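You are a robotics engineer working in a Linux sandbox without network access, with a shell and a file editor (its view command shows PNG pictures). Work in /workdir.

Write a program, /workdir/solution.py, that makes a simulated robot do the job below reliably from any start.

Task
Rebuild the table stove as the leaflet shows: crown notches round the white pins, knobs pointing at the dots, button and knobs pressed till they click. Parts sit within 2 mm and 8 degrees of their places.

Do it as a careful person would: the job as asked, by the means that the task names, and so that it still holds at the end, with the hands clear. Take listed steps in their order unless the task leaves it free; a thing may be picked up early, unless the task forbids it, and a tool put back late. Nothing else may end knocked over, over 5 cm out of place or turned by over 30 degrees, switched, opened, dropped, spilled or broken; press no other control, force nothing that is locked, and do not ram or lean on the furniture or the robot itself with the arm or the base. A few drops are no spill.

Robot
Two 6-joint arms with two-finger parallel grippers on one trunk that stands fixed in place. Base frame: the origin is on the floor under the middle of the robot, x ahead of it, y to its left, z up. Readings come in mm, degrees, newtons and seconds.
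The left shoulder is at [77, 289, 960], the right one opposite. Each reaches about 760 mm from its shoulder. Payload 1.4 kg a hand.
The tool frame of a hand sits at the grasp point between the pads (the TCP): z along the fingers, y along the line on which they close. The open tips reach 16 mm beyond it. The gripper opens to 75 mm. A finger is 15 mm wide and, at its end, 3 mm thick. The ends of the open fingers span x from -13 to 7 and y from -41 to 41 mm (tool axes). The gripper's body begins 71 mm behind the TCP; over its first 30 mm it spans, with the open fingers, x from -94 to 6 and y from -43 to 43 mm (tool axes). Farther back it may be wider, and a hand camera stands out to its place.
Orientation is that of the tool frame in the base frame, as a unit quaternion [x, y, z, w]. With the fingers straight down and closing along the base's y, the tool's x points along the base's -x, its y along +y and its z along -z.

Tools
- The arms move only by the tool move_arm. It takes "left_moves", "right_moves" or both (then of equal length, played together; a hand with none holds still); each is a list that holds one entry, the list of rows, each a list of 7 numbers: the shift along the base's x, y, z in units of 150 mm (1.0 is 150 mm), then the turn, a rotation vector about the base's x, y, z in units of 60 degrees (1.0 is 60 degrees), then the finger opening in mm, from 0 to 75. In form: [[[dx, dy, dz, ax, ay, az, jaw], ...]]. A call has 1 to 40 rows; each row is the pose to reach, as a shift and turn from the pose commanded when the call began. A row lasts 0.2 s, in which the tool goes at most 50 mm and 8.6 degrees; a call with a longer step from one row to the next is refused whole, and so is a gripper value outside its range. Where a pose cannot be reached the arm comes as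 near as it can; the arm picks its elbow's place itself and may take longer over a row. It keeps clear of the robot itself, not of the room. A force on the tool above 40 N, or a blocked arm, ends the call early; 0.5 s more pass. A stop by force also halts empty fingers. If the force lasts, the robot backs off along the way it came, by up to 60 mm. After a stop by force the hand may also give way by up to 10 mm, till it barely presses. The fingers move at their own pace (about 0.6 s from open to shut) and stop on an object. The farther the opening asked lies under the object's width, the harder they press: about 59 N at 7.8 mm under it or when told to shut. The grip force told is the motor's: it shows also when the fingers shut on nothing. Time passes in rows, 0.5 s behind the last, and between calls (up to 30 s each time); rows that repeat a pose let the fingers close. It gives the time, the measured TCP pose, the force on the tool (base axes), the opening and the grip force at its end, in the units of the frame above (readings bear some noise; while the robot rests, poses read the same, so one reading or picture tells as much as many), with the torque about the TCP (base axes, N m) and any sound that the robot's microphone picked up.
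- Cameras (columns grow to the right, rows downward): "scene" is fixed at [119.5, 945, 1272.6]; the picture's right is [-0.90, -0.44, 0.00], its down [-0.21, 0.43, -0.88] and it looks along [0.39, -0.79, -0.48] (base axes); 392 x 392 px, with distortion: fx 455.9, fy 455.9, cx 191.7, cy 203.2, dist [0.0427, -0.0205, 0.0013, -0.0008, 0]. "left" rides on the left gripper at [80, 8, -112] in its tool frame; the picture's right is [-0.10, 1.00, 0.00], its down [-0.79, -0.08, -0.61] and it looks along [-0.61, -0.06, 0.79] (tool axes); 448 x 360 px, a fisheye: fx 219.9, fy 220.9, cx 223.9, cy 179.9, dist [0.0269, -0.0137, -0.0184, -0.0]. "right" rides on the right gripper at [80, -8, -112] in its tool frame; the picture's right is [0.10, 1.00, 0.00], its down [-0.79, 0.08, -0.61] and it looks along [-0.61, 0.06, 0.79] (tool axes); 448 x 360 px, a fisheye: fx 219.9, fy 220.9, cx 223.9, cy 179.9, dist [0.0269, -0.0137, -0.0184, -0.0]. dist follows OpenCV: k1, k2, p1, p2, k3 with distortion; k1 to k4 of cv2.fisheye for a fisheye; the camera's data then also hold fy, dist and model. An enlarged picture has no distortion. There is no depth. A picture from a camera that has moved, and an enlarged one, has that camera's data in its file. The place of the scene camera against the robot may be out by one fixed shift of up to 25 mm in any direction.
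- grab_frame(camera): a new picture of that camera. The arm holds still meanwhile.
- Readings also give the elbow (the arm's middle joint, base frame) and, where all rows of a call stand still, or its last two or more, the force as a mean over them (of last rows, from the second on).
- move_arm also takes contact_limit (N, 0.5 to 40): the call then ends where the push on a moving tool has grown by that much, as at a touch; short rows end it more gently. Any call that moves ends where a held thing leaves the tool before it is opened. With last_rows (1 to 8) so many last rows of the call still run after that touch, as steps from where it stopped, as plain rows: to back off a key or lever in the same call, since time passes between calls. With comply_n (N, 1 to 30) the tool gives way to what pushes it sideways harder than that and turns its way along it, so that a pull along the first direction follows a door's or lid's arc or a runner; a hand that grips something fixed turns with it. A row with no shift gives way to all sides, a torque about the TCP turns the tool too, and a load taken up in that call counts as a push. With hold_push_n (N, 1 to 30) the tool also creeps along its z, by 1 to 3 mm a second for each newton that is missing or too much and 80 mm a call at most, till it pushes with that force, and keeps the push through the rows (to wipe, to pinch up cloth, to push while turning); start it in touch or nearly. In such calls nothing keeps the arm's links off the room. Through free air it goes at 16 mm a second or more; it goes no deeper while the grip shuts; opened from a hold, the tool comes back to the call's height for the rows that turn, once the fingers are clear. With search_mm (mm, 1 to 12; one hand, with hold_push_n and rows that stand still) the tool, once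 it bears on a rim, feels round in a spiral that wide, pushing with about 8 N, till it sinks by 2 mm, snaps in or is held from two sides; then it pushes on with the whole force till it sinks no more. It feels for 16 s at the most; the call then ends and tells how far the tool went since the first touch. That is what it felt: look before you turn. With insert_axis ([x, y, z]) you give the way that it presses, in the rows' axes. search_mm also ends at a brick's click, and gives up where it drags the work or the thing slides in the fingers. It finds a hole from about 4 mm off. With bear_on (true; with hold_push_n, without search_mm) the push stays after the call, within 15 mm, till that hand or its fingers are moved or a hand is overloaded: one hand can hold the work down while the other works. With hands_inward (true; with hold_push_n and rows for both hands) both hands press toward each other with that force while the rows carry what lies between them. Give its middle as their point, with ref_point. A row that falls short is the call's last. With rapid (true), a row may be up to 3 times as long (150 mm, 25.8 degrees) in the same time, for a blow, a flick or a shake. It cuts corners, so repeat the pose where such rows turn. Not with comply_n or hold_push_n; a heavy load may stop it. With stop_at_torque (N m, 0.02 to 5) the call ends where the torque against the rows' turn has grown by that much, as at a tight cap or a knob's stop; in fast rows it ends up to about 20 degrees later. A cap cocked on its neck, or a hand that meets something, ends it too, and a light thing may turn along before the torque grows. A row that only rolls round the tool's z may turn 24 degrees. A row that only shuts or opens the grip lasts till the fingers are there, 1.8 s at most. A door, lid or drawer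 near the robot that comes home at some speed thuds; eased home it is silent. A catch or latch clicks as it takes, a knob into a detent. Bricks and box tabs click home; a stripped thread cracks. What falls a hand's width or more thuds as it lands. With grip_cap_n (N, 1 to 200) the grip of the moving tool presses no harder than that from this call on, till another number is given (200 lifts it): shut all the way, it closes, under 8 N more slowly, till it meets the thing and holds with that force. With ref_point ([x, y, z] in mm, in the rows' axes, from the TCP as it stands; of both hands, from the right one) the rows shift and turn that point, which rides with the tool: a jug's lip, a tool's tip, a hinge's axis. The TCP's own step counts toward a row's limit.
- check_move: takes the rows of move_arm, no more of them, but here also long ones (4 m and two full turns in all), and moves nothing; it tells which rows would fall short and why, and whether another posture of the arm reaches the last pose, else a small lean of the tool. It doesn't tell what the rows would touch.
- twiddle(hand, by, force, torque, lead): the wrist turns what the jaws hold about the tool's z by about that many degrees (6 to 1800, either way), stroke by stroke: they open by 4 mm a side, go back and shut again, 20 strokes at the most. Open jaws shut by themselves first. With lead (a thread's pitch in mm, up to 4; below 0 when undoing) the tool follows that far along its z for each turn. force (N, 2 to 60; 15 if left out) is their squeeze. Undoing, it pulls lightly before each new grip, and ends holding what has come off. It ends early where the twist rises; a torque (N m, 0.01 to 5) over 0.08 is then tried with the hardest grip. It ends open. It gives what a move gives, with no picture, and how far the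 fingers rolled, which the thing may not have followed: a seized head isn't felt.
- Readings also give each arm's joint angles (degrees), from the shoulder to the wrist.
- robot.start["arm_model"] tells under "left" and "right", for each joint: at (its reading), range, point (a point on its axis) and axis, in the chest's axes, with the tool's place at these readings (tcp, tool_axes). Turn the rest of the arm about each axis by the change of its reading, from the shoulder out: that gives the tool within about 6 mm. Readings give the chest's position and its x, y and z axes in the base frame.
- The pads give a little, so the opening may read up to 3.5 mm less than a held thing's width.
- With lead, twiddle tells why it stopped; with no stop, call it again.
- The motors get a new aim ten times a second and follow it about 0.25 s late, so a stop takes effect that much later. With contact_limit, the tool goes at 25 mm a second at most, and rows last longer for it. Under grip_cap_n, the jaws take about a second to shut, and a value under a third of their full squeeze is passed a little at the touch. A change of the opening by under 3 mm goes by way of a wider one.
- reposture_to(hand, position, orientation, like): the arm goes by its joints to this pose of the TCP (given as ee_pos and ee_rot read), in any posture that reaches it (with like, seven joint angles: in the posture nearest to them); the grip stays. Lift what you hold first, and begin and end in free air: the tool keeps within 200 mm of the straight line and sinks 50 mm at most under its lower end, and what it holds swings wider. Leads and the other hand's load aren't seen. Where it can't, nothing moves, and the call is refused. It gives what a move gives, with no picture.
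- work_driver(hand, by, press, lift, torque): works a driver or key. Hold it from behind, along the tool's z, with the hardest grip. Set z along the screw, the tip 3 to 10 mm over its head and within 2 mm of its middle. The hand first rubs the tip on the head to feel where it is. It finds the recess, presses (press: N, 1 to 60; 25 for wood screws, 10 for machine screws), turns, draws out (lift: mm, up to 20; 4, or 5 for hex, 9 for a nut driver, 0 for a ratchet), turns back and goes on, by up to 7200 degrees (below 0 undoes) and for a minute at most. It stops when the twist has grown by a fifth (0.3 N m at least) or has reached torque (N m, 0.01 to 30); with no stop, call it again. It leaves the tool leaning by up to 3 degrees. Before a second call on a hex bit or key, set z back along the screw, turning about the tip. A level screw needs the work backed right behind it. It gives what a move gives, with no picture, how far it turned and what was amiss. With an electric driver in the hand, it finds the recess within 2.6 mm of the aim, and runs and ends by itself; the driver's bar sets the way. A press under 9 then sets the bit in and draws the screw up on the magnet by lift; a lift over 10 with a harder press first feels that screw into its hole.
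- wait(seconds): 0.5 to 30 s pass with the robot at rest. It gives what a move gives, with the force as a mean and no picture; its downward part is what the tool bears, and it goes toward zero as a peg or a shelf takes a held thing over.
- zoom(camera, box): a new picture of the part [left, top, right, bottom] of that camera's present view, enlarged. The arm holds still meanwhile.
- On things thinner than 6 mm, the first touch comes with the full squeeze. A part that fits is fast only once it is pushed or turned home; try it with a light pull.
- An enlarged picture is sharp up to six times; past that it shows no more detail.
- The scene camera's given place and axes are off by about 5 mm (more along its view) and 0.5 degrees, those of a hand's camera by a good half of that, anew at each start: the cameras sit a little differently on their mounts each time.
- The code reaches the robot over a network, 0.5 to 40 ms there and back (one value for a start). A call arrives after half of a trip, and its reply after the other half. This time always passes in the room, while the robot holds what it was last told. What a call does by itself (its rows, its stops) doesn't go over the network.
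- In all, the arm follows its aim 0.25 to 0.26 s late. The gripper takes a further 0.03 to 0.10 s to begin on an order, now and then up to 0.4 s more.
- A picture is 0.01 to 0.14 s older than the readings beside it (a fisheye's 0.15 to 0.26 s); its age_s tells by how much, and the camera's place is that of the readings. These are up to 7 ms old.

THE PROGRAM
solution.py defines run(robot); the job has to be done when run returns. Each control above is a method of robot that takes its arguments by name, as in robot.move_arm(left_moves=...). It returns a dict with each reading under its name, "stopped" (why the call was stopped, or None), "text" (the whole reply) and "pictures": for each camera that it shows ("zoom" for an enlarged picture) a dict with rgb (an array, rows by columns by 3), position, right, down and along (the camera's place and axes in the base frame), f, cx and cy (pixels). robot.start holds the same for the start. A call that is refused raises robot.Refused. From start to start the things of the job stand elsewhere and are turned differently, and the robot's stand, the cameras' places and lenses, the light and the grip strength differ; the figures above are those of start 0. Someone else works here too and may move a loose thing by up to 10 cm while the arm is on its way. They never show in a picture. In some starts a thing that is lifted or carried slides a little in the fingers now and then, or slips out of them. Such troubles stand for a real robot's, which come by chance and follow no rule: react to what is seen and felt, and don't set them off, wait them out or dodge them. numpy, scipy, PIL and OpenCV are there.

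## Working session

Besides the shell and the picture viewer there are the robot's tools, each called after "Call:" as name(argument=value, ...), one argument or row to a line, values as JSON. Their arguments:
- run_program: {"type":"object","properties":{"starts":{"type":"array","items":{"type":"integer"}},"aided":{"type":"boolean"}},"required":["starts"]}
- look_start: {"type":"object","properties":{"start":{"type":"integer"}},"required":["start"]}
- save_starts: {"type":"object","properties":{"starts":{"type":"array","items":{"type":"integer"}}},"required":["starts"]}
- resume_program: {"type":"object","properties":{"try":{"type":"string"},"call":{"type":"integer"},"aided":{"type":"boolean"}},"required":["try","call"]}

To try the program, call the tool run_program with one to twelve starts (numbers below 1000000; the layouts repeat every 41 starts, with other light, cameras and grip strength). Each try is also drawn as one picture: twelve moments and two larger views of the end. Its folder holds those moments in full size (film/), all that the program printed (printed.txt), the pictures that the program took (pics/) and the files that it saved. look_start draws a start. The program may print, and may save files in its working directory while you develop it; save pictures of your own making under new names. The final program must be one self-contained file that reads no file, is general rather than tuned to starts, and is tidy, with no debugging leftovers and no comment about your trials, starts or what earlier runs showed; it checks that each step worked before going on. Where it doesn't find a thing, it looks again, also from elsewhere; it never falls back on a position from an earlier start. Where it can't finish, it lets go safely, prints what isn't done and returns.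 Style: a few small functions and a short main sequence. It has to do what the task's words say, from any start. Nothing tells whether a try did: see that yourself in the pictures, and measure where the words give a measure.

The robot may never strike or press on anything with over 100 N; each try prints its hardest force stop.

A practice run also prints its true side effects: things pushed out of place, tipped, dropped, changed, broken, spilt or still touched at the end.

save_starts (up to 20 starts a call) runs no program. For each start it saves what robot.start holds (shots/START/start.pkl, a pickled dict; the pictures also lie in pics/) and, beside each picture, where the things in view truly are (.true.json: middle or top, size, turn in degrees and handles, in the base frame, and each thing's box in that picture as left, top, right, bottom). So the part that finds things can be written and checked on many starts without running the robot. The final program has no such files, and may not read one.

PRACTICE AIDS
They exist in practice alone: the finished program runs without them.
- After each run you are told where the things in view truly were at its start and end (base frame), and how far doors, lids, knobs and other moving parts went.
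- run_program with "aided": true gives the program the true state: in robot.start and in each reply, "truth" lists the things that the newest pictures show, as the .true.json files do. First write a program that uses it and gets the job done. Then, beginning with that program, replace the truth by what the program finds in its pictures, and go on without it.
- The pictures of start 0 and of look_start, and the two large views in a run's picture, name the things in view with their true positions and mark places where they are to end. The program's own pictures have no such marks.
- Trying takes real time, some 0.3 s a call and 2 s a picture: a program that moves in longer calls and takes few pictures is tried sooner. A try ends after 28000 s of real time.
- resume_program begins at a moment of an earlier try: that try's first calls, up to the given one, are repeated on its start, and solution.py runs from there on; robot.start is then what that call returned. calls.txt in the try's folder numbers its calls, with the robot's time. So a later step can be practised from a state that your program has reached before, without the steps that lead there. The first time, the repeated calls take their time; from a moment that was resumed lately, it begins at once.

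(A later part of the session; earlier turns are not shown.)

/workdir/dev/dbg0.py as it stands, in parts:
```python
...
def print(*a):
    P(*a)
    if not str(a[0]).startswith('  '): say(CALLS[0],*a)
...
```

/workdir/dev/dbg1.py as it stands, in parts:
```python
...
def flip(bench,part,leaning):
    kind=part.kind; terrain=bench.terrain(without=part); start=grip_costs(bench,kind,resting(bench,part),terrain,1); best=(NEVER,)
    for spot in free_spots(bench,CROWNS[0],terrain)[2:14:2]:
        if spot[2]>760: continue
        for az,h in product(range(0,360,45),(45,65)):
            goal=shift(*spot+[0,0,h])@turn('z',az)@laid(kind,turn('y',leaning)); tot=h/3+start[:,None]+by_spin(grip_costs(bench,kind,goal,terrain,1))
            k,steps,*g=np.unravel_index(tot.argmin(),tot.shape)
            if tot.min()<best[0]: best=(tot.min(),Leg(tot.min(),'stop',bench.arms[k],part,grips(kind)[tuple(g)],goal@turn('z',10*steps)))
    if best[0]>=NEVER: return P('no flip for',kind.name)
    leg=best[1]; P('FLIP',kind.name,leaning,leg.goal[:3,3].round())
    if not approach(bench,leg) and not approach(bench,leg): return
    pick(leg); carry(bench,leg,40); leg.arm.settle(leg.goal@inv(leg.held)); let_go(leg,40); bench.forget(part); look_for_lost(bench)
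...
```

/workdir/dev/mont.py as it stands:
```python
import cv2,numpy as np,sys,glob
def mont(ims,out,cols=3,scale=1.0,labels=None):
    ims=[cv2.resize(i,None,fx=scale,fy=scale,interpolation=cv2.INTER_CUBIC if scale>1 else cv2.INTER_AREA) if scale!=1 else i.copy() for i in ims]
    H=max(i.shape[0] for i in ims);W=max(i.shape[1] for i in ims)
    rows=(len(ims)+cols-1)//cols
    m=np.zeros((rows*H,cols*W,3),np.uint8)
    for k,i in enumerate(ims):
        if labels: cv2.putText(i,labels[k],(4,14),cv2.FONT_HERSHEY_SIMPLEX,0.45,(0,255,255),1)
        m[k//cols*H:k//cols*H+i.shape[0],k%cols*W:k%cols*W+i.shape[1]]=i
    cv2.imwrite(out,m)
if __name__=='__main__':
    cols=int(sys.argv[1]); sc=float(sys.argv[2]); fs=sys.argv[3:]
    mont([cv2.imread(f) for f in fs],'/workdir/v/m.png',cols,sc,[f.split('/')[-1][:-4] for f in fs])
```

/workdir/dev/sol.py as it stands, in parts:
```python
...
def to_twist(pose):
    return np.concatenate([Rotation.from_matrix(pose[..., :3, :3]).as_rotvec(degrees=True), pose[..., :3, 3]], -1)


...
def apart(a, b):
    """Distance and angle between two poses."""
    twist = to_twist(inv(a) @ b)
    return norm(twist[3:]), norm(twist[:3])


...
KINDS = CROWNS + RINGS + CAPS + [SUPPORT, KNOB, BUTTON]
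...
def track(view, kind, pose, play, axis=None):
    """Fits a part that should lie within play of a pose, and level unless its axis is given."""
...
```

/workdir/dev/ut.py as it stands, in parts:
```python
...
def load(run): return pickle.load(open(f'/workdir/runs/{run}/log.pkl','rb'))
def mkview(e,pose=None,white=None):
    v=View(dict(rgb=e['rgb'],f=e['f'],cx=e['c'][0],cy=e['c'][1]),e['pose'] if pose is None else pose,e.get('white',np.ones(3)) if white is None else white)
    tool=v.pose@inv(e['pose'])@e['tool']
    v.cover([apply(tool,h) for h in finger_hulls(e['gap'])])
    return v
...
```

```bash
cd /workdir/dev && sed -i 's/resting(bench,part)/resting(bench,kind,part.pose)/' dbg1.py && cat > t62.py <<'EOF'
from ut import *
K={k.name:k for k in KINDS}; n=0; D=[]
for run in sys.argv[1:]:
    L=load(run)
    for i,e in enumerate(L):
        if e['kind']!='look' or 'prior' not in e or len(e['fits'])!=1: continue
        name,old,s=e['fits'][0]; k=K[name]; v=mkview(e); p=e['prior']
        if e['tag']=='measure_loose' and p[2,3]<780 and s<0.4: continue
        f=track(v,k,p,{'measure_held':6,'measure_loose':14}.get(e['tag'],8),p[:3,2] if e['tag']=='measure_held' else None); d=apart(old,f.pose); D.append((*d,f.score-s))
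        if d[0]>1.5 or d[1]>2.5: print(run,i,e['tag'],name,'%.2f->%.2f'%(s,f.score),'old',to_twist(inv(p)@old).round(1),'new',to_twist(inv(p)@f.pose).round(1))
D=np.array(D); print(len(D),np.percentile(D,[50,90,99],axis=0))
EOF
(python t62.py 026_start29 026_start21 026_start13 024_start0 > o1.txt & python t62.py 026_start7 024_start19 024_start13 026_start20 >o2.txt; wait; cat o1.txt o2.txt)
```

```text
330 [[0.   0.   0.  ]
 [0.   0.   0.  ]
 [0.02 0.04 0.  ]]
312 [[0.   0.   0.  ]
 [0.01 0.   0.  ]
 [0.03 0.03 0.  ]]
```

Call:
run_program(
  starts=[42,43,46,47,50,51,53,57,59,67,68,44],
)

```text
start 42: the program ran to its end; ended at 1045 s after 586 calls; force stops 0; side effects: none; picture: runs/027_start42/film.png
truly, at the start (base frame, mm): table stove middle [436.0, 181.0, 784.0], turned -89.0 degrees; large burner crown middle [496.0, -59.0, 761.0], turned 26.0 degrees; large flame ring middle [439.0, -185.0, 753.0], turned -70.0 degrees; large stove cap middle [333.0, -170.0, 754.0], turned 45.0 degrees; stove pan support middle [542.0, 553.0, 771.0], turned -137.0 degrees; small burner crown middle [539.0, -289.0, 753.0], turned -58.0 degrees; small flame ring middle [460.0, -283.0, 745.0], turned 173.0 degrees; small stove cap middle [364.0, -314.0, 746.0], turned -167.0 degrees; stove pan support middle [333.0, 571.0, 771.0], turned 108.0 degrees; stove knob middle [341.0, -70.0, 758.0], turned -73.0 degrees; stove knob middle [268.0, -159.0, 758.0], turned 90.0 degrees; spark button middle [387.0, -274.0, 749.0], turned -8.0 degrees; burner board middle [410.0, -145.0, 747.0], turned -90.0 degrees
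truly, at the end (base frame, mm): table stove middle [436.0, 181.0, 784.0], turned -89.0 degrees; large burner crown middle [451.0, 270.0, 817.0], turned -89.0 degrees; large flame ring middle [451.0, 270.0, 830.0], turned 91.0 degrees; large stove cap middle [452.0, 270.0, 836.0], turned 107.0 degrees; stove pan support middle [452.0, 269.0, 829.0], turned -179.0 degrees; small burner crown middle [455.0, 94.0, 817.0], turned -88.0 degrees; small flame ring middle [455.0, 95.0, 830.0], turned -163.0 degrees; small stove cap middle [455.0, 95.0, 836.0], turned -135.0 degrees; stove pan support middle [456.0, 94.0, 829.0], turned 1.0 degrees; stove knob middle [341.0, 91.0, 813.0], turned -89.0 degrees; stove knob middle [336.0, 267.0, 813.0], turned -89.0 degrees; spark button middle [339.0, 179.0, 811.0], turned 130.0 degrees; support board middle [424.0, 478.0, 744.0], turned -90.0 degrees; burner board middle [410.0, -145.0, 747.0], turned -90.0 degrees
586 The stove is rebuilt.
586 END calls 586 pics 173 real 1883 cpu 178

start 43: the program ran to its end; ended at 1023 s after 591 calls; force stops 0; side effects: none; picture: runs/027_start43/film.png
truly, at the start (base frame, mm): table stove middle [502.0, 239.0, 784.0], turned -90.0 degrees; large burner crown middle [596.0, -16.0, 761.0], turned -3.0 degrees; large flame ring middle [707.0, -170.0, 745.0], turned -131.0 degrees; large stove cap middle [527.0, -261.0, 746.0], turned 41.0 degrees; stove pan support middle [591.0, 598.0, 771.0], turned 25.0 degrees; small burner crown middle [562.0, -115.0, 761.0], turned 73.0 degrees; small flame ring middle [485.0, -187.0, 753.0], turned -28.0 degrees; small stove cap middle [288.0, 27.0, 746.0], turned 89.0 degrees; stove pan support middle [303.0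, 534.0, 770.0], turned -71.0 degrees; stove knob middle [304.0, -42.0, 755.0], turned 56.0 degrees; stove knob middle [327.0, -95.0, 758.0], turned -73.0 degrees; spark button middle [309.0, -263.0, 748.0], turned 173.0 degrees; burner board middle [460.0, -95.0, 747.0], turned -90.0 degrees
truly, at the end (base frame, mm): table stove middle [502.0, 239.0, 784.0], turned -90.0 degrees; large burner crown middle [519.0, 328.0, 817.0], turned -90.0 degrees; large flame ring middle [519.0, 328.0, 830.0], turned 97.0 degrees; large stove cap middle [519.0, 329.0, 836.0], turned 130.0 degrees; stove pan support middle [520.0, 151.0, 829.0], turned -90.0 degrees; small burner crown middle [519.0, 152.0, 817.0], turned -90.0 degrees; small flame ring middle [519.0, 152.0, 830.0], turned 1.0 degrees; small stove cap middle [519.0, 152.0, 836.0], turned 49.0 degrees; stove pan support middle [520.0, 328.0, 829.0], turned -90.0 degrees; stove knob middle [404.0, 152.0, 813.0], turned -90.0 degrees; stove knob middle [405.0, 328.0, 813.0], turned -90.0 degrees; spark button middle [405.0, 240.0, 811.0], turned 72.0 degrees; support board middle [446.0, 530.0, 744.0], turned -90.0 degrees; burner board middle [460.0, -95.0, 747.0], turned -90.0 degrees
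591 The stove is rebuilt.
591 END calls 591 pics 171 real 1780 cpu 185

start 46: the program ran to its end; ended at 704 s after 398 calls; force stops 0; side effects: none; picture: runs/027_start46/film.png
truly, at the start (base frame, mm): table stove middle [384.0, 242.0, 784.0], turned -90.0 degrees; large burner crown middle [481.0, -1.0, 761.0], turned -82.0 degrees; large flame ring middle [420.0, -100.0, 753.0], turned -1.0 degrees; large stove cap middle [212.0, 145.0, 746.0], turned -91.0 degrees; stove pan support middle [435.0, 601.0, 771.0], turned -180.0 degrees; small burner crown middle [493.0, -197.0, 761.0], turned -144.0 degrees; small flame ring middle [379.0, 16.0, 753.0], turned -22.0 degrees; small stove cap middle [205.0, -109.0, 747.0], turned -13.0 degrees; stove pan support middle [245.0, 548.0, 775.0], turned -96.0 degrees; stove knob middle [300.0, -31.0, 758.0], turned 59.0 degrees; stove knob middle [261.0, -92.0, 758.0], turned 168.0 degrees; spark button middle [335.0, -252.0, 748.0], turned 15.0 degrees; burner board middle [361.0, -92.0, 747.0], turned -92.0 degrees; support board middle [347.0, 546.0, 744.0], turned -97.0 degrees; stove leaflet middle [656.0, 220.0, 873.0], turned -87.0 degrees
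truly, at the end (base frame, mm): table stove middle [384.0, 242.0, 784.0], turned -90.0 degrees; large burner crown middle [402.0, 330.0, 817.0], turned -91.0 degrees; large flame ring middle [403.0, 330.0, 830.0], turned -169.0 degrees; large stove cap middle [212.0, 145.0, 746.0], turned -91.0 degrees; stove pan support middle [435.0, 601.0, 771.0], turned -180.0 degrees; small burner crown middle [402.0, 153.0, 817.0], turned -90.0 degrees; small flame ring middle [403.0, 153.0, 830.0], turned -11.0 degrees; small stove cap middle [403.0, 153.0, 836.0], turned -155.0 degrees; stove pan support middle [245.0, 548.0, 775.0], turned -96.0 degrees; stove knob middle [300.0, -31.0, 758.0], turned 59.0 degrees; stove knob middle [260.0, -92.0, 758.0], turned 168.0 degrees; spark button middle [335.0, -252.0, 748.0], turned 15.0 degrees; support board middle [347.0, 546.0, 744.0], turned -97.0 degrees; burner board middle [360.0, -92.0, 747.0], turned -92.0 degrees
326 Trying again: the fingers missed the large cap
341 Trying again: the fingers missed the large cap
355 Trying again: the fingers missed the large cap
357 Trying again: no grip was found for the large cap
359 Trying again: no grip was found for the large cap
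361 Trying again: no grip was found for the large cap
363 Trying again: no grip was found for the large cap
365 Trying again: no grip was found for the large cap
367 Trying again: no grip was found for the large cap
369 Trying again: no grip was found for the large cap
371 Trying again: no grip was found for the large cap
373 Trying again: no grip was found for the large cap
375 Trying again: no grip was found for the large cap
377 Trying again: no grip was found for the large cap
379 Trying again: no grip was found for the large cap
381 Trying again: no grip was found for the large cap
383 Trying again: no grip was found for the large cap
385 Trying again: no grip was found for the large cap
387 Trying again: no grip was found for the large cap
389 Trying again: no grip was found for the large cap
391 Trying again: no grip was found for the large cap
393 Trying again: no grip was found for the large cap
395 Trying again: no grip was found for the large cap
397 Trying again: no grip was found for the large cap
398 Traceback (most recent call last):
  File "solution.py", line 1949, in _
    old(robot)
    ~~~^^^^^^^
  File "solution.py", line 1824, in run
    undone = [seat.kind.name for seat in bench.empty_seats()] + ["the last check"] * bench.doubted
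                                                                ~~~~~~~~~~~~~~~~~~~^~~~~~~~~~~~~~~
TypeError: can't multiply sequence by non-int of type 'numpy.bool'

398 END calls 398 pics 127 real 1269 cpu 157

start 47: the program ran to its end; ended at 1209 s after 702 calls; force stops 0; side effects: none; picture: runs/027_start47/film.png
truly, at the start (base frame, mm): table stove middle [565.0, 139.0, 784.0], turned -91.0 degrees; large burner crown middle [651.0, -115.0, 761.0], turned -133.0 degrees; large flame ring middle [380.0, -108.0, 745.0], turned 40.0 degrees; large stove cap middle [693.0, -320.0, 747.0], turned 156.0 degrees; stove pan support middle [706.0, 477.0, 775.0], turned 129.0 degrees; small burner crown middle [603.0, -270.0, 761.0], turned -52.0 degrees; small flame ring middle [493.0, -363.0, 745.0], turned -19.0 degrees; small stove cap middle [381.0, -259.0, 746.0], turned 102.0 degrees; stove pan support middle [429.0, 514.0, 771.0], turned 70.0 degrees; stove knob middle [458.0, -144.0, 758.0], turned 138.0 degrees; stove knob middle [522.0, -194.0, 758.0], turned 9.0 degrees; spark button middle [555.0, -380.0, 748.0], turned 114.0 degrees; burner board middle [560.0, -195.0, 747.0], turned -90.0 degrees
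truly, at the end (base frame, mm): table stove middle [565.0, 139.0, 784.0], turned -91.0 degrees; large burner crown middle [585.0, 227.0, 817.0], turned -91.0 degrees; large flame ring middle [586.0, 227.0, 830.0], turned -61.0 degrees; large stove cap middle [586.0, 227.0, 836.0], turned 74.0 degrees; stove pan support middle [582.0, 51.0, 829.0], turned 89.0 degrees; small burner crown middle [582.0, 51.0, 817.0], turned -91.0 degrees; small flame ring middle [583.0, 51.0, 830.0], turned -140.0 degrees; small stove cap middle [583.0, 51.0, 836.0], turned 91.0 degrees; stove pan support middle [585.0, 227.0, 829.0], turned -91.0 degrees; stove knob middle [467.0, 53.0, 813.0], turned -91.0 degrees; stove knob middle [470.0, 229.0, 813.0], turned -91.0 degrees; spark button middle [468.0, 141.0, 811.0], turned 163.0 degrees; burner board middle [560.0, -194.0, 747.0], turned -90.0 degrees
702 The stove is rebuilt.
702 END calls 702 pics 191 real 1935 cpu 190

start 50: the program ran to its end; ended at 1214 s after 744 calls; force stops 0; side effects: none; picture: runs/027_start50/film.png
truly, at the start (base frame, mm): table stove middle [559.0, 128.0, 784.0], turned -90.0 degrees; large burner crown middle [632.0, -103.0, 761.0], turned 77.0 degrees; large flame ring middle [379.0, -135.0, 753.0], turned 140.0 degrees; large stove cap middle [546.0, -283.0, 754.0], turned 5.0 degrees; stove pan support middle [577.0, 486.0, 771.0], turned 98.0 degrees; small burner crown middle [621.0, -374.0, 753.0], turned 117.0 degrees; small flame ring middle [339.0, -284.0, 745.0], turned 174.0 degrees; small stove cap middle [573.0, -189.0, 754.0], turned -22.0 degrees; stove pan support middle [369.0, 424.0, 775.0], turned 39.0 degrees; stove knob middle [449.0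, -149.0, 758.0], turned 30.0 degrees; stove knob middle [484.0, -246.0, 758.0], turned 105.0 degrees; spark button middle [411.0, -333.0, 748.0], turned -64.0 degrees; burner board middle [510.0, -195.0, 747.0], turned -90.0 degrees
truly, at the end (base frame, mm): table stove middle [559.0, 128.0, 784.0], turned -90.0 degrees; large burner crown middle [577.0, 215.0, 817.0], turned -90.0 degrees; large flame ring middle [577.0, 215.0, 830.0], turned -180.0 degrees; large stove cap middle [577.0, 214.0, 836.0], turned -135.0 degrees; stove pan support middle [578.0, 39.0, 829.0], turned 0.0 degrees; small burner crown middle [578.0, 39.0, 817.0], turned -89.0 degrees; small flame ring middle [578.0, 39.0, 830.0], turned -95.0 degrees; small stove cap middle [578.0, 38.0, 836.0], turned -161.0 degrees; stove pan support middle [577.0, 215.0, 829.0], turned -90.0 degrees; stove knob middle [463.0, 39.0, 813.0], turned -90.0 degrees; stove knob middle [462.0, 215.0, 813.0], turned -90.0 degrees; spark button middle [462.0, 127.0, 811.0], turned -4.0 degrees; support board middle [501.0, 431.0, 744.0], turned -86.0 degrees; burner board middle [510.0, -195.0, 747.0], turned -90.0 degrees
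744 The stove is rebuilt.
744 END calls 744 pics 217 real 2060 cpu 214

start 51: the program ran to its end; ended at 1140 s after 714 calls; force stops 0; side effects: none; picture: runs/027_start51/film.png
truly, at the start (base frame, mm): table stove middle [462.0, 177.0, 784.0], turned -87.0 degrees; large burner crown middle [617.0, -95.0, 753.0], turned -67.0 degrees; large flame ring middle [656.0, -283.0, 745.0], turned -172.0 degrees; large stove cap middle [367.0, -167.0, 754.0], turned -147.0 degrees; stove pan support middle [548.0, 551.0, 771.0], turned 98.0 degrees; small burner crown middle [585.0, -241.0, 761.0], turned 16.0 degrees; small flame ring middle [295.0, -69.0, 745.0], turned -130.0 degrees; small stove cap middle [347.0, -289.0, 746.0], turned -13.0 degrees; stove pan support middle [342.0, 471.0, 775.0], turned -94.0 degrees; stove knob middle [411.0, -73.0, 758.0], turned -170.0 degrees; stove knob middle [282.0, -185.0, 750.0], turned 165.0 degrees; spark button middle [426.0, -232.0, 756.0], turned 101.0 degrees; burner board middle [460.0, -145.0, 747.0], turned -90.0 degrees; support board middle [460.0, 480.0, 744.0], turned -90.0 degrees
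truly, at the end (base frame, mm): table stove middle [462.0, 177.0, 784.0], turned -87.0 degrees; large burner crown middle [476.0, 266.0, 817.0], turned -87.0 degrees; large flame ring middle [476.0, 266.0, 830.0], turned 72.0 degrees; large stove cap middle [476.0, 266.0, 836.0], turned -94.0 degrees; stove pan support middle [476.0, 266.0, 829.0], turned 3.0 degrees; small burner crown middle [486.0, 90.0, 817.0], turned -86.0 degrees; small flame ring middle [487.0, 90.0, 830.0], turned 106.0 degrees; small stove cap middle [487.0, 89.0, 836.0], turned 60.0 degrees; stove pan support middle [486.0, 90.0, 829.0], turned -87.0 degrees; stove knob middle [360.0, 259.0, 813.0], turned -86.0 degrees; stove knob middle [371.0, 83.0, 813.0], turned -86.0 degrees; spark button middle [366.0, 171.0, 811.0], turned -6.0 degrees; support board middle [460.0, 480.0, 744.0], turned -90.0 degrees; burner board middle [460.0, -145.0, 747.0], turned -90.0 degrees
714 The stove is rebuilt.
714 END calls 714 pics 222 real 1986 cpu 220

start 53: the program ran to its end; ended at 1094 s after 659 calls; force stops 0; side effects: none; picture: runs/027_start53/film.png
truly, at the start (base frame, mm): table stove middle [431.0, 132.0, 784.0], turned -93.0 degrees; large burner crown middle [510.0, -123.0, 761.0], turned 60.0 degrees; large flame ring middle [615.0, -190.0, 745.0], turned 66.0 degrees; large stove cap middle [250.0, -191.0, 747.0], turned 13.0 degrees; stove pan support middle [603.0, 468.0, 771.0], turned 150.0 degrees; small burner crown middle [494.0, -348.0, 753.0], turned 164.0 degrees; small flame ring middle [628.0, -355.0, 745.0], turned 117.0 degrees; small stove cap middle [249.0, -5.0, 746.0], turned -79.0 degrees; stove pan support middle [395.0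, 494.0, 775.0], turned 107.0 degrees; stove knob middle [275.0, -88.0, 758.0], turned -74.0 degrees; stove knob middle [337.0, -218.0, 758.0], turned -58.0 degrees; spark button middle [279.0, -291.0, 756.0], turned -155.0 degrees; burner board middle [410.0, -195.0, 747.0], turned -90.0 degrees; stove leaflet middle [693.0, 88.0, 873.0], turned -93.0 degrees
truly, at the end (base frame, mm): table stove middle [431.0, 132.0, 784.0], turned -93.0 degrees; large burner crown middle [454.0, 219.0, 817.0], turned -91.0 degrees; large flame ring middle [455.0, 220.0, 830.0], turned -6.0 degrees; large stove cap middle [455.0, 220.0, 836.0], turned -18.0 degrees; stove pan support middle [445.0, 44.0, 829.0], turned 87.0 degrees; small burner crown middle [444.0, 43.0, 817.0], turned -93.0 degrees; small flame ring middle [445.0, 44.0, 830.0], turned 177.0 degrees; small stove cap middle [445.0, 44.0, 836.0], turned -121.0 degrees; stove pan support middle [454.0, 219.0, 829.0], turned 87.0 degrees; stove knob middle [339.0, 225.0, 813.0], turned -92.0 degrees; stove knob middle [330.0, 49.0, 813.0], turned -93.0 degrees; spark button middle [335.0, 137.0, 811.0], turned 173.0 degrees; support board middle [430.0, 445.0, 744.0], turned -89.0 degrees; burner board middle [408.0, -193.0, 747.0], turned -90.0 degrees
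292 Trying again: the part slipped out of the fingers
311 Trying again: the part slipped out of the fingers
659 The stove is rebuilt.
659 END calls 659 pics 199 real 1909 cpu 189

start 57: the program ran to its end; ended at 1076 s after 658 calls; force stops 0; side effects: none; picture: runs/027_start57/film.png
truly, at the start (base frame, mm): table stove middle [486.0, 122.0, 784.0], turned -87.0 degrees; large burner crown middle [588.0, -119.0, 761.0], turned 81.0 degrees; large flame ring middle [431.0, -332.0, 745.0], turned -40.0 degrees; large stove cap middle [295.0, -16.0, 746.0], turned -36.0 degrees; stove pan support middle [582.0, 476.0, 771.0], turned 44.0 degrees; small burner crown middle [550.0, -382.0, 753.0], turned 128.0 degrees; small flame ring middle [506.0, -148.0, 753.0], turned 147.0 degrees; small stove cap middle [286.0, -227.0, 746.0], turned -39.0 degrees; stove pan support middle [374.0, 489.0, 771.0], turned -4.0 degrees; stove knob middle [318.0, -128.0, 758.0], turned -27.0 degrees; stove knob middle [392.0, -161.0, 758.0], turned 80.0 degrees; spark button middle [338.0, -350.0, 748.0], turned -113.0 degrees; support board middle [454.0, 414.0, 744.0], turned -89.0 degrees; burner board middle [460.0, -195.0, 747.0], turned -90.0 degrees
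truly, at the end (base frame, mm): table stove middle [486.0, 122.0, 784.0], turned -87.0 degrees; large burner crown middle [500.0, 210.0, 817.0], turned -88.0 degrees; large flame ring middle [500.0, 209.0, 830.0], turned -137.0 degrees; large stove cap middle [500.0, 209.0, 836.0], turned -43.0 degrees; stove pan support middle [500.0, 210.0, 829.0], turned 3.0 degrees; small burner crown middle [509.0, 35.0, 817.0], turned -87.0 degrees; small flame ring middle [508.0, 34.0, 830.0], turned -179.0 degrees; small stove cap middle [508.0, 34.0, 836.0], turned -45.0 degrees; stove pan support middle [509.0, 35.0, 829.0], turned -87.0 degrees; stove knob middle [385.0, 205.0, 813.0], turned -88.0 degrees; stove knob middle [394.0, 29.0, 814.0], turned -87.0 degrees; spark button middle [389.0, 117.0, 811.0], turned 170.0 degrees; support board middle [454.0, 414.0, 744.0], turned -89.0 degrees; burner board middle [460.0, -195.0, 747.0], turned -90.0 degrees
658 The stove is rebuilt.
658 END calls 658 pics 197 real 1894 cpu 176

start 59: the program ran to its end; ended at 1210 s after 709 calls; force stops 0; side effects: none; picture: runs/027_start59/film.png
truly, at the start (base frame, mm): table stove middle [522.0, 185.0, 784.0], turned 91.0 degrees; large burner crown middle [579.0, -88.0, 761.0], turned 110.0 degrees; large flame ring middle [390.0, -276.0, 749.0], turned -177.0 degrees; large stove cap middle [477.0, -73.0, 754.0], turned -120.0 degrees; stove pan support middle [604.0, 568.0, 771.0], turned 132.0 degrees; small burner crown middle [614.0, -321.0, 753.0], turned -111.0 degrees; small flame ring middle [583.0, -184.0, 753.0], turned 19.0 degrees; small stove cap middle [709.0, -77.0, 746.0], turned 143.0 degrees; stove pan support middle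 [398.0, 566.0, 771.0], turned 8.0 degrees; stove knob middle [391.0, -53.0, 758.0], turned -16.0 degrees; stove knob middle [324.0, -216.0, 750.0], turned -167.0 degrees; spark button middle [554.0, -286.0, 748.0], turned -67.0 degrees; burner board middle [510.0, -145.0, 747.0], turned -90.0 degrees
truly, at the end (base frame, mm): table stove middle [522.0, 185.0, 784.0], turned 91.0 degrees; large burner crown middle [505.0, 96.0, 817.0], turned 91.0 degrees; large flame ring middle [506.0, 97.0, 830.0], turned 102.0 degrees; large stove cap middle [506.0, 97.0, 836.0], turned -160.0 degrees; stove pan support middle [504.0, 273.0, 829.0], turned -179.0 degrees; small burner crown middle [503.0, 273.0, 817.0], turned 91.0 degrees; small flame ring middle [503.0, 274.0, 830.0], turned -140.0 degrees; small stove cap middle [503.0, 274.0, 836.0], turned 174.0 degrees; stove pan support middle [505.0, 96.0, 829.0], turned -89.0 degrees; stove knob middle [618.0, 274.0, 812.0], turned 92.0 degrees; stove knob middle [620.0, 98.0, 813.0], turned 91.0 degrees; spark button middle [619.0, 186.0, 811.0], turned -117.0 degrees; support board middle [491.0, 492.0, 744.0], turned -90.0 degrees; burner board middle [510.0, -145.0, 747.0], turned -90.0 degrees
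403 Trying again: the small cap is not where it lay
709 The stove is rebuilt.
709 END calls 709 pics 207 real 2041 cpu 219

start 67: the program ran to its end; ended at 1183 s after 712 calls; force stops 0; side effects: none; picture: runs/027_start67/film.png
truly, at the start (base frame, mm): table stove middle [485.0, 130.0, 784.0], turned -90.0 degrees; large burner crown middle [535.0, -122.0, 761.0], turned 0.0 degrees; large flame ring middle [301.0, -296.0, 750.0], turned -164.0 degrees; large stove cap middle [457.0, -102.0, 760.0], turned -167.0 degrees; stove pan support middle [526.0, 416.0, 775.0], turned 104.0 degrees; small burner crown middle [723.0, -340.0, 753.0], turned 130.0 degrees; small flame ring middle [317.0, -85.0, 751.0], turned -17.0 degrees; small stove cap middle [643.0, -280.0, 746.0], turned 91.0 degrees; stove pan support middle [332.0, 526.0, 771.0], turned 45.0 degrees; stove knob middle [395.0, -124.0, 758.0], turned -175.0 degrees; stove knob middle [372.0, -299.0, 758.0], turned -77.0 degrees; spark button middle [336.0, -354.0, 748.0], turned -61.0 degrees; burner board middle [460.0, -195.0, 747.0], turned -90.0 degrees; support board middle [463.0, 440.0, 744.0], turned -92.0 degrees
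truly, at the end (base frame, mm): table stove middle [485.0, 130.0, 784.0], turned -90.0 degrees; large burner crown middle [503.0, 218.0, 817.0], turned -90.0 degrees; large flame ring middle [502.0, 218.0, 830.0], turned 103.0 degrees; large stove cap middle [502.0, 218.0, 836.0], turned 64.0 degrees; stove pan support middle [503.0, 42.0, 829.0], turned 90.0 degrees; small burner crown middle [503.0, 43.0, 817.0], turned -90.0 degrees; small flame ring middle [504.0, 43.0, 830.0], turned -80.0 degrees; small stove cap middle [504.0, 43.0, 836.0], turned 170.0 degrees; stove pan support middle [503.0, 218.0, 829.0], turned -90.0 degrees; stove knob middle [388.0, 218.0, 813.0], turned -90.0 degrees; stove knob middle [388.0, 42.0, 813.0], turned -90.0 degrees; spark button middle [388.0, 130.0, 811.0], turned -62.0 degrees; burner board middle [460.0, -195.0, 747.0], turned -90.0 degrees; support board middle [463.0, 440.0, 744.0], turned -92.0 degrees
373 Trying again: the small cap is not where it lay
514 Trying again: the button is not where it lay
577 Trying again: the button keeps turning in the fingers
712 The stove is rebuilt.
712 END calls 712 pics 219 real 2036 cpu 223

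start 68: the program ran to its end; ended at 1050 s after 638 calls; force stops 0; side effects: none; picture: runs/027_start68/film.png
truly, at the start (base frame, mm): table stove middle [429.0, 181.0, 784.0], turned -88.0 degrees; large burner crown middle [567.0, -80.0, 753.0], turned -99.0 degrees; large flame ring middle [452.0, -85.0, 753.0], turned 64.0 degrees; large stove cap middle [379.0, -147.0, 754.0], turned -106.0 degrees; stove pan support middle [595.0, 546.0, 771.0], turned 84.0 degrees; small burner crown middle [494.0, -327.0, 753.0], turned -102.0 degrees; small flame ring middle [284.0, -263.0, 751.0], turned -37.0 degrees; small stove cap middle [255.0, -156.0, 747.0], turned -63.0 degrees; stove pan support middle [290.0, 512.0, 771.0], turned 99.0 degrees; stove knob middle [390.0, -13.0, 754.0], turned -87.0 degrees; stove knob middle [336.0, -209.0, 758.0], turned 90.0 degrees; spark button middle [338.0, -326.0, 748.0], turned -41.0 degrees; burner board middle [410.0, -145.0, 747.0], turned -90.0 degrees; stove leaflet middle [705.0, 180.0, 873.0], turned -90.0 degrees; support board middle [426.0, 500.0, 744.0], turned -85.0 degrees
truly, at the end (base frame, mm): table stove middle [429.0, 181.0, 784.0], turned -88.0 degrees; large burner crown middle [444.0, 269.0, 817.0], turned -86.0 degrees; large flame ring middle [445.0, 269.0, 830.0], turned 86.0 degrees; large stove cap middle [444.0, 268.0, 836.0], turned -65.0 degrees; stove pan support middle [445.0, 269.0, 829.0], turned 2.0 degrees; small burner crown middle [450.0, 94.0, 817.0], turned -88.0 degrees; small flame ring middle [451.0, 94.0, 830.0], turned 74.0 degrees; small stove cap middle [451.0, 94.0, 836.0], turned 127.0 degrees; stove pan support middle [450.0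, 94.0, 829.0], turned 92.0 degrees; stove knob middle [330.0, 266.0, 813.0], turned -89.0 degrees; stove knob middle [335.0, 90.0, 813.0], turned -88.0 degrees; spark button middle [332.0, 178.0, 811.0], turned -49.0 degrees; support board middle [426.0, 500.0, 744.0], turned -85.0 degrees; burner board middle [411.0, -144.0, 747.0], turned -90.0 degrees
638 The stove is rebuilt.
638 END calls 638 pics 198 real 1941 cpu 198

start 44: the program ran to its end; ended at 1168 s after 744 calls; force stops 0; side effects: none; picture: runs/027_start44/film.png
truly, at the start (base frame, mm): table stove middle [429.0, 86.0, 784.0], turned -86.0 degrees; large burner crown middle [570.0, -165.0, 756.0], turned 127.0 degrees; large flame ring middle [340.0, -437.0, 745.0], turned -139.0 degrees; large stove cap middle [400.0, -277.0, 754.0], turned -164.0 degrees; stove pan support middle [502.0, 471.0, 771.0], turned -100.0 degrees; small burner crown middle [463.0, -411.0, 753.0], turned 140.0 degrees; small flame ring middle [496.0, -248.0, 753.0], turned 60.0 degrees; small stove cap middle [236.0, -74.0, 746.0], turned 167.0 degrees; stove pan support middle [274.0, 474.0, 771.0], turned 100.0 degrees; stove knob middle [245.0, -167.0, 750.0], turned 145.0 degrees; stove knob middle [224.0, -255.0, 750.0], turned -161.0 degrees; spark button middle [316.0, -353.0, 756.0], turned 171.0 degrees; burner board middle [410.0, -245.0, 747.0], turned -90.0 degrees; support board middle [403.0, 392.0, 744.0], turned -94.0 degrees
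truly, at the end (base frame, mm): table stove middle [429.0, 86.0, 784.0], turned -86.0 degrees; large burner crown middle [441.0, 175.0, 817.0], turned -86.0 degrees; large flame ring middle [441.0, 175.0, 830.0], turned 134.0 degrees; large stove cap middle [442.0, 176.0, 836.0], turned 90.0 degrees; stove pan support middle [453.0, -1.0, 829.0], turned -176.0 degrees; small burner crown middle [453.0, -1.0, 817.0], turned -86.0 degrees; small flame ring middle [453.0, -2.0, 830.0], turned -59.0 degrees; small stove cap middle [454.0, -2.0, 836.0], turned 32.0 degrees; stove pan support middle [442.0, 175.0, 829.0], turned 4.0 degrees; stove knob middle [338.0, -8.0, 813.0], turned -86.0 degrees; stove knob middle [326.0, 167.0, 813.0], turned -87.0 degrees; spark button middle [332.0, 79.0, 811.0], turned 65.0 degrees; support board middle [403.0, 392.0, 744.0], turned -94.0 degrees; burner board middle [410.0, -245.0, 747.0], turned -90.0 degrees
744 The stove is rebuilt.
744 END calls 744 pics 240 real 2091 cpu 199
```

```bash
cd /workdir; cp -r src dev/src_027; awk '$1>=305 && $1<=360' runs/027_start46/all.txt | cut -c1-230; for r in 020 023; do echo $r; grep -A14 "LEG.*large cap" runs/${r}_start5/all.txt | cut -c1-200 | head -30; tail -2 runs/${r}_start5/all.txt; done
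```

```text
 305  557   v105 stove 0.83 [-0.1 -0.  -0.2 -1.  -0.7  1. ]
 308  562   insert 1 calls 1 [-0.4 -0.4 -1. ] F [0.3 0.  1.7]
 309  563   press True calls 1 [-0.4 -0.5 -0.9] F [-0.6  1.6  1.1]
 312  566   v106 misplacement 0.90 [ 0.1 -0.3 -0.  -1.1  2.5  0.8]
 313  566   v107 stove 0.85 [-0.2 -0.1 -0.1 -0.1 -1.2  1.5]
 313  566   seated? small cap [0.03 0.   0.69 0.12 0.14]
 313  566 LEG seat large cap left cost 60.9 tilt 8 off 5 [214. 145. 740.] -> [402. 331. 831.]
 315  572   v109 measure_loose 0.83 [-0.7  0.4  0.  -1.4 -2.5  1. ]
 323  584   move l {'contact_limit': 16} [3.94 0.54] z 767.9 F [-2.2  0.6  0.5] left hand out of reach, approached as far as the arm can: row 6 (row 6: the arm would meet the robot's body; short by 4.0 mm and 0.0 degrees)
 324  585   move l {'contact_limit': 16} [4.16 0.49] z 767.9 F [-0.9  1.2  0.7] left hand out of reach, approached as far as the arm can: row 2 (row 2: the arm would meet the robot's body; short by 4.0 mm and 1.0 degrees)
 324  585   lower short 3.7 [-1.2  0.9] F [-0.9  1.2  0.7]
 326  588 Trying again: the fingers missed the large cap
 328  592 v110 [212. 143. 740.] large cap 0.78 [214. 142. 740.] tilt 0;
 328  592 LEG seat large cap left cost 62.1 tilt 8 off 5 [214. 142. 740.] -> [402. 331. 831.]
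 330  597   v112 measure_loose 0.86 [-0.2  0.4 -0.  -2.1  0.7  0.5]
 338  610   move l {'contact_limit': 16} [4.09 0.54] z 767.7 F [-0.2 -0.9  1.4] left hand out of reach, approached as far as the arm can: row 6 (row 6: the arm would meet the robot's body; short by 4.0 mm and 0.0 degrees)
 339  610   move l {'contact_limit': 16} [4.43 0.45] z 767.7 F [-1.  -0.6  1. ] left hand out of reach, approached as far as the arm can: row 2 (row 2: the arm would meet the robot's body; short by 4.0 mm and 0.0 degrees)
 339  610   lower short 4.1 [-0.2  1.1] F [-1.  -0.6  1. ]
 341  613 Trying again: the fingers missed the large cap
 343  618 v113 [212. 143. 740.] large cap 0.82 [214. 142. 740.] tilt 0;
 343  618 LEG seat large cap left cost 66.1 tilt 8 off 5 [214. 142. 740.] -> [402. 331. 831.]
 345  622   v115 measure_loose 0.86 [-0.1  0.4 -0.  -1.1  0.9  0.5]
 352  633   move l {'contact_limit': 16} [3.65 0.37] z 767.6 F [-0.6  0.   2.4] left hand out of reach, approached as far as the arm can: row 6 (row 6: the arm would meet the robot's body; short by 4.0 mm and 0.0 degrees)
 353  634   move l {'contact_limit': 16} [4.34 0.34] z 767.8 F [-1.4  0.7  0.1] left hand out of reach, approached as far as the arm can: row 2 (row 2: the arm would meet the robot's body; short by 4.0 mm and 0.0 degrees)
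 353  634   lower short 4.2 [-0.7 -0.4] F [-1.4  0.7  0.1]
 355  637 Trying again: the fingers missed the large cap
 357  641 v116 [213. 143. 740.] large cap 0.80 [213. 141. 740.] tilt 0;
 357  641 Trying again: no grip was found for the large cap
 359  644 v118 [213. 141. 740.] large cap 0.79 [213. 141. 740.] tilt 0;
 359  644 Trying again: no grip was found for the large cap
020
 366  671 LEG seat large cap left cost 26.6 tilt 5 off 0 [214. 144. 741.] -> [401. 330. 831.]
 368  676   v112 measure_loose 0.26 [-0.5 -0.2 -0.  -6.2  1.4 -1. ]
 370  678 Trying again: the large cap is not where it lay
 372  682 v113 [214. 144. 740.] large cap 0.74 [212. 143. 739.] tilt 0
 372  682 LEG seat large cap left cost 31.5 tilt 5 off 5 [212. 143. 739.] -> [401. 330. 831.]
 374  687   v115 measure_loose 0.12 [ 0.4  0.3  0.  -3.7  2.6 -0.7]
 376  690 Trying again: the large cap is not where it lay
 378  693 v116 [212. 143. 740.] large cap 0.75 [211. 143. 738.] tilt 0
 378  693 LEG seat large cap left cost 36.1 tilt 5 off 5 [211. 143. 738.] -> [401. 330. 831.]
 380  697   v118 measure_loose 0.13 [ 0.4  0.2 -0.  -3.6  2.6 -0.1]
 382  700 Trying again: the large cap is not where it lay
 384  704 v119 [211. 143. 740.] large cap 0.74 [212. 143. 739.] tilt 0
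 384  704 LEG seat large cap left cost 38.1 tilt 5 off 0 [212. 143. 739.] -> [401. 330. 831.]
 386  709   v121 measure_loose 0.21 [ 0.4  0.1 -0.  -5.1  2.3  1.8]
 388  712 Trying again: the large cap is not where it lay
 390  716 v122 [212. 143. 740.] large cap 0.73 [211. 143. 739.] tilt 0
 390  716 LEG seat large cap left cost 33.1 tilt 0 off 0 [211. 143. 739.] -> [401. 330. 831.]
 392  721   v124 measure_loose 0.40 [ 0.4  0.2 -0.  -4.4  2.8  0.9]
 394  724   v125 measure_loose 0.03 [ 0.  -0.1  0.   1.5  0.3  1.1]
 396  726 Trying again: the large cap is not where it lay
 398  731 v126 [207. 145. 740.] large cap 0.73 [212. 143. 739.] tilt 0
 398  731 LEG seat large cap left cost 43.8 tilt 5 off 5 [212. 143. 739.] -> [401. 330. 831.]
 400  736   v128 measure_loose 0.21 [ 0.4  0.3 -0.  -4.5  2.4  1.4]
 402  739 Trying again: the large cap is not where it lay
 404  744 v129 [212. 143. 740.] large cap 0.74 [212. 143. 739.] tilt 0
 404  744 LEG seat large cap left cost 47.5 tilt 5 off 5 [212. 143. 739.] -> [401. 330. 831.]
 406  748   v131 measure_loose 0.07 [ 0.4  0.2 -0.  16.7 -1.7 -0.2]
 408  751 Trying again: the large cap is not where it lay
 410  754 v132 [212. 143. 740.] large cap 0.79 [212. 143. 739.] tilt 0
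 410  754 LEG seat large cap left cost 52.5 tilt 5 off 5 [212. 143. 739.] -> [401. 330. 831.]
 447  828 Not done: large cap, pan support, pan support, knob, button, knob
 447  828 END calls 447 pics 129 real 1384 cpu 150
023
 395  769 LEG seat large cap left cost 56.1 tilt 8 off 5 [212. 146. 741.] -> [401. 330. 831.]
 397  775   v123 measure_loose 0.80 [-1.3  0.2  0.  -1.1 -2.4  0.3]
 403  785   move l {'contact_limit': 16} [4.77 0.3 ] z 768.8 F [-0.1  0.2  1.1] left hand out of reach, approached as far as the arm can: row 6 (row 6: the arm would meet the robot's body; short by 5.
 404  786   move l {'contact_limit': 16} [4.01 0.33] z 768.1 F [-1.6 -0.2  0.9] left hand out of reach, approached as far as the arm can: row 2 (row 2: the arm would meet the robot's body; short by 5.
 405  787   move l {'contact_limit': 16} [4.01 0.33] z 768.1 F [0.4 0.3 0.3] left hand out of reach, approached as far as the arm can: row 2 (row 2: the arm would meet the robot's body; short by 4.0 m
 405  787   lower short 3.8 [ 0.  -0.1] F [0.4 0.3 0.3]
 407  789 Trying again: the fingers missed the large cap
 409  794 v124 [211. 144. 740.] large cap 0.77 [211. 142. 740.] tilt 0
 409  794 LEG seat large cap left cost 58.5 tilt 8 off 5 [211. 142. 740.] -> [401. 330. 831.]
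 411  798   v126 measure_loose 0.81 [ 0.   0.2 -0.   0.4  1.1  0.3]
 417  808   move l {'contact_limit': 16} [4.2  0.13] z 767.4 F [ 1.4  0.4 -0.6] left hand out of reach, approached as far as the arm can: row 6 (row 6: the arm would meet the robot's body; short by 3.
 418  809   move l {'contact_limit': 16} [3.78 0.1 ] z 767.4 F [ 0.8  0.9 -0.9] left hand out of reach, approached as far as the arm can: row 1 (row 1: the arm would meet the robot's body; short by 4.
 418  809   lower short 3.6 [-0.5 -0.4] F [ 0.8  0.9 -0.9]
 420  811 Trying again: the fingers missed the large cap
 422  816 v127 [211. 143. 740.] large cap 0.72 [211. 143. 740.] tilt 0
 422  816 LEG seat large cap left cost 65.5 tilt 8 off 5 [211. 143. 740.] -> [401. 330. 831.]
 424  820   v129 measure_loose 0.80 [-0.2  0.1  0.   0.6  0.7  0.8]
 429  829   move l {'contact_limit': 16} [3.68 0.45] z 767.1 F [-0.5  0.2  0.1] left hand out of reach, approached as far as the arm can: row 6 (row 6: the arm would meet the robot's body; short by 3.
 430  830   move l {'contact_limit': 16} [3.21 0.1 ] z 767.1 F [-1.2  0.3  0. ] left hand out of reach, approached as far as the arm can: row 2 (row 2: the arm would meet the robot's body; short by 3.
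 430  830   lower short 3.1 [-0.3  0.1] F [-1.2  0.3  0. ]
 432  833   gap 50.6 off [ 0.1 -0.3  0.1  0.5 -0.2 -2.4]
 433  835   move raised the part slipped out of the fingers z 892.3 gap 0.0 stopped in row 7 (left hand): the held thing left the tool; the commanded pose is now the measured one
 435  838 Trying again: the part slipped out of the fingers
 437  841 v130 [343. 200. 802.] large cap 0.84 [329. 218. 801.] tilt 0
 437  841 LEG seat large cap left cost 1.1 tilt 5 off 0 [329. 218. 801.] -> [401. 330. 831.]
 439  844   v132 measure_loose 0.91 [ 0.2  0.1  0.  -1.4 -0.4  0.3]
 441  846   v133 measure_loose 0.92 [ 0.1  0.3 -0.  -0.7  0.1  0.4]
 445  853   gap 50.6 off [-0.1 -0.  -0.   0.2 -0.3  0.6]
 447  855   v134 measure_held 0.87 [-0.2 -0.1  0.  -0.   0.1  0.5]
 448  855   v135 stove 0.70 [ 0.5  0.3 -0.1 -1.5 -0.4 -0.2]
 746 1337 The stove is rebuilt.
 746 1337 END calls 746 pics 187 real 2277 cpu 233
```

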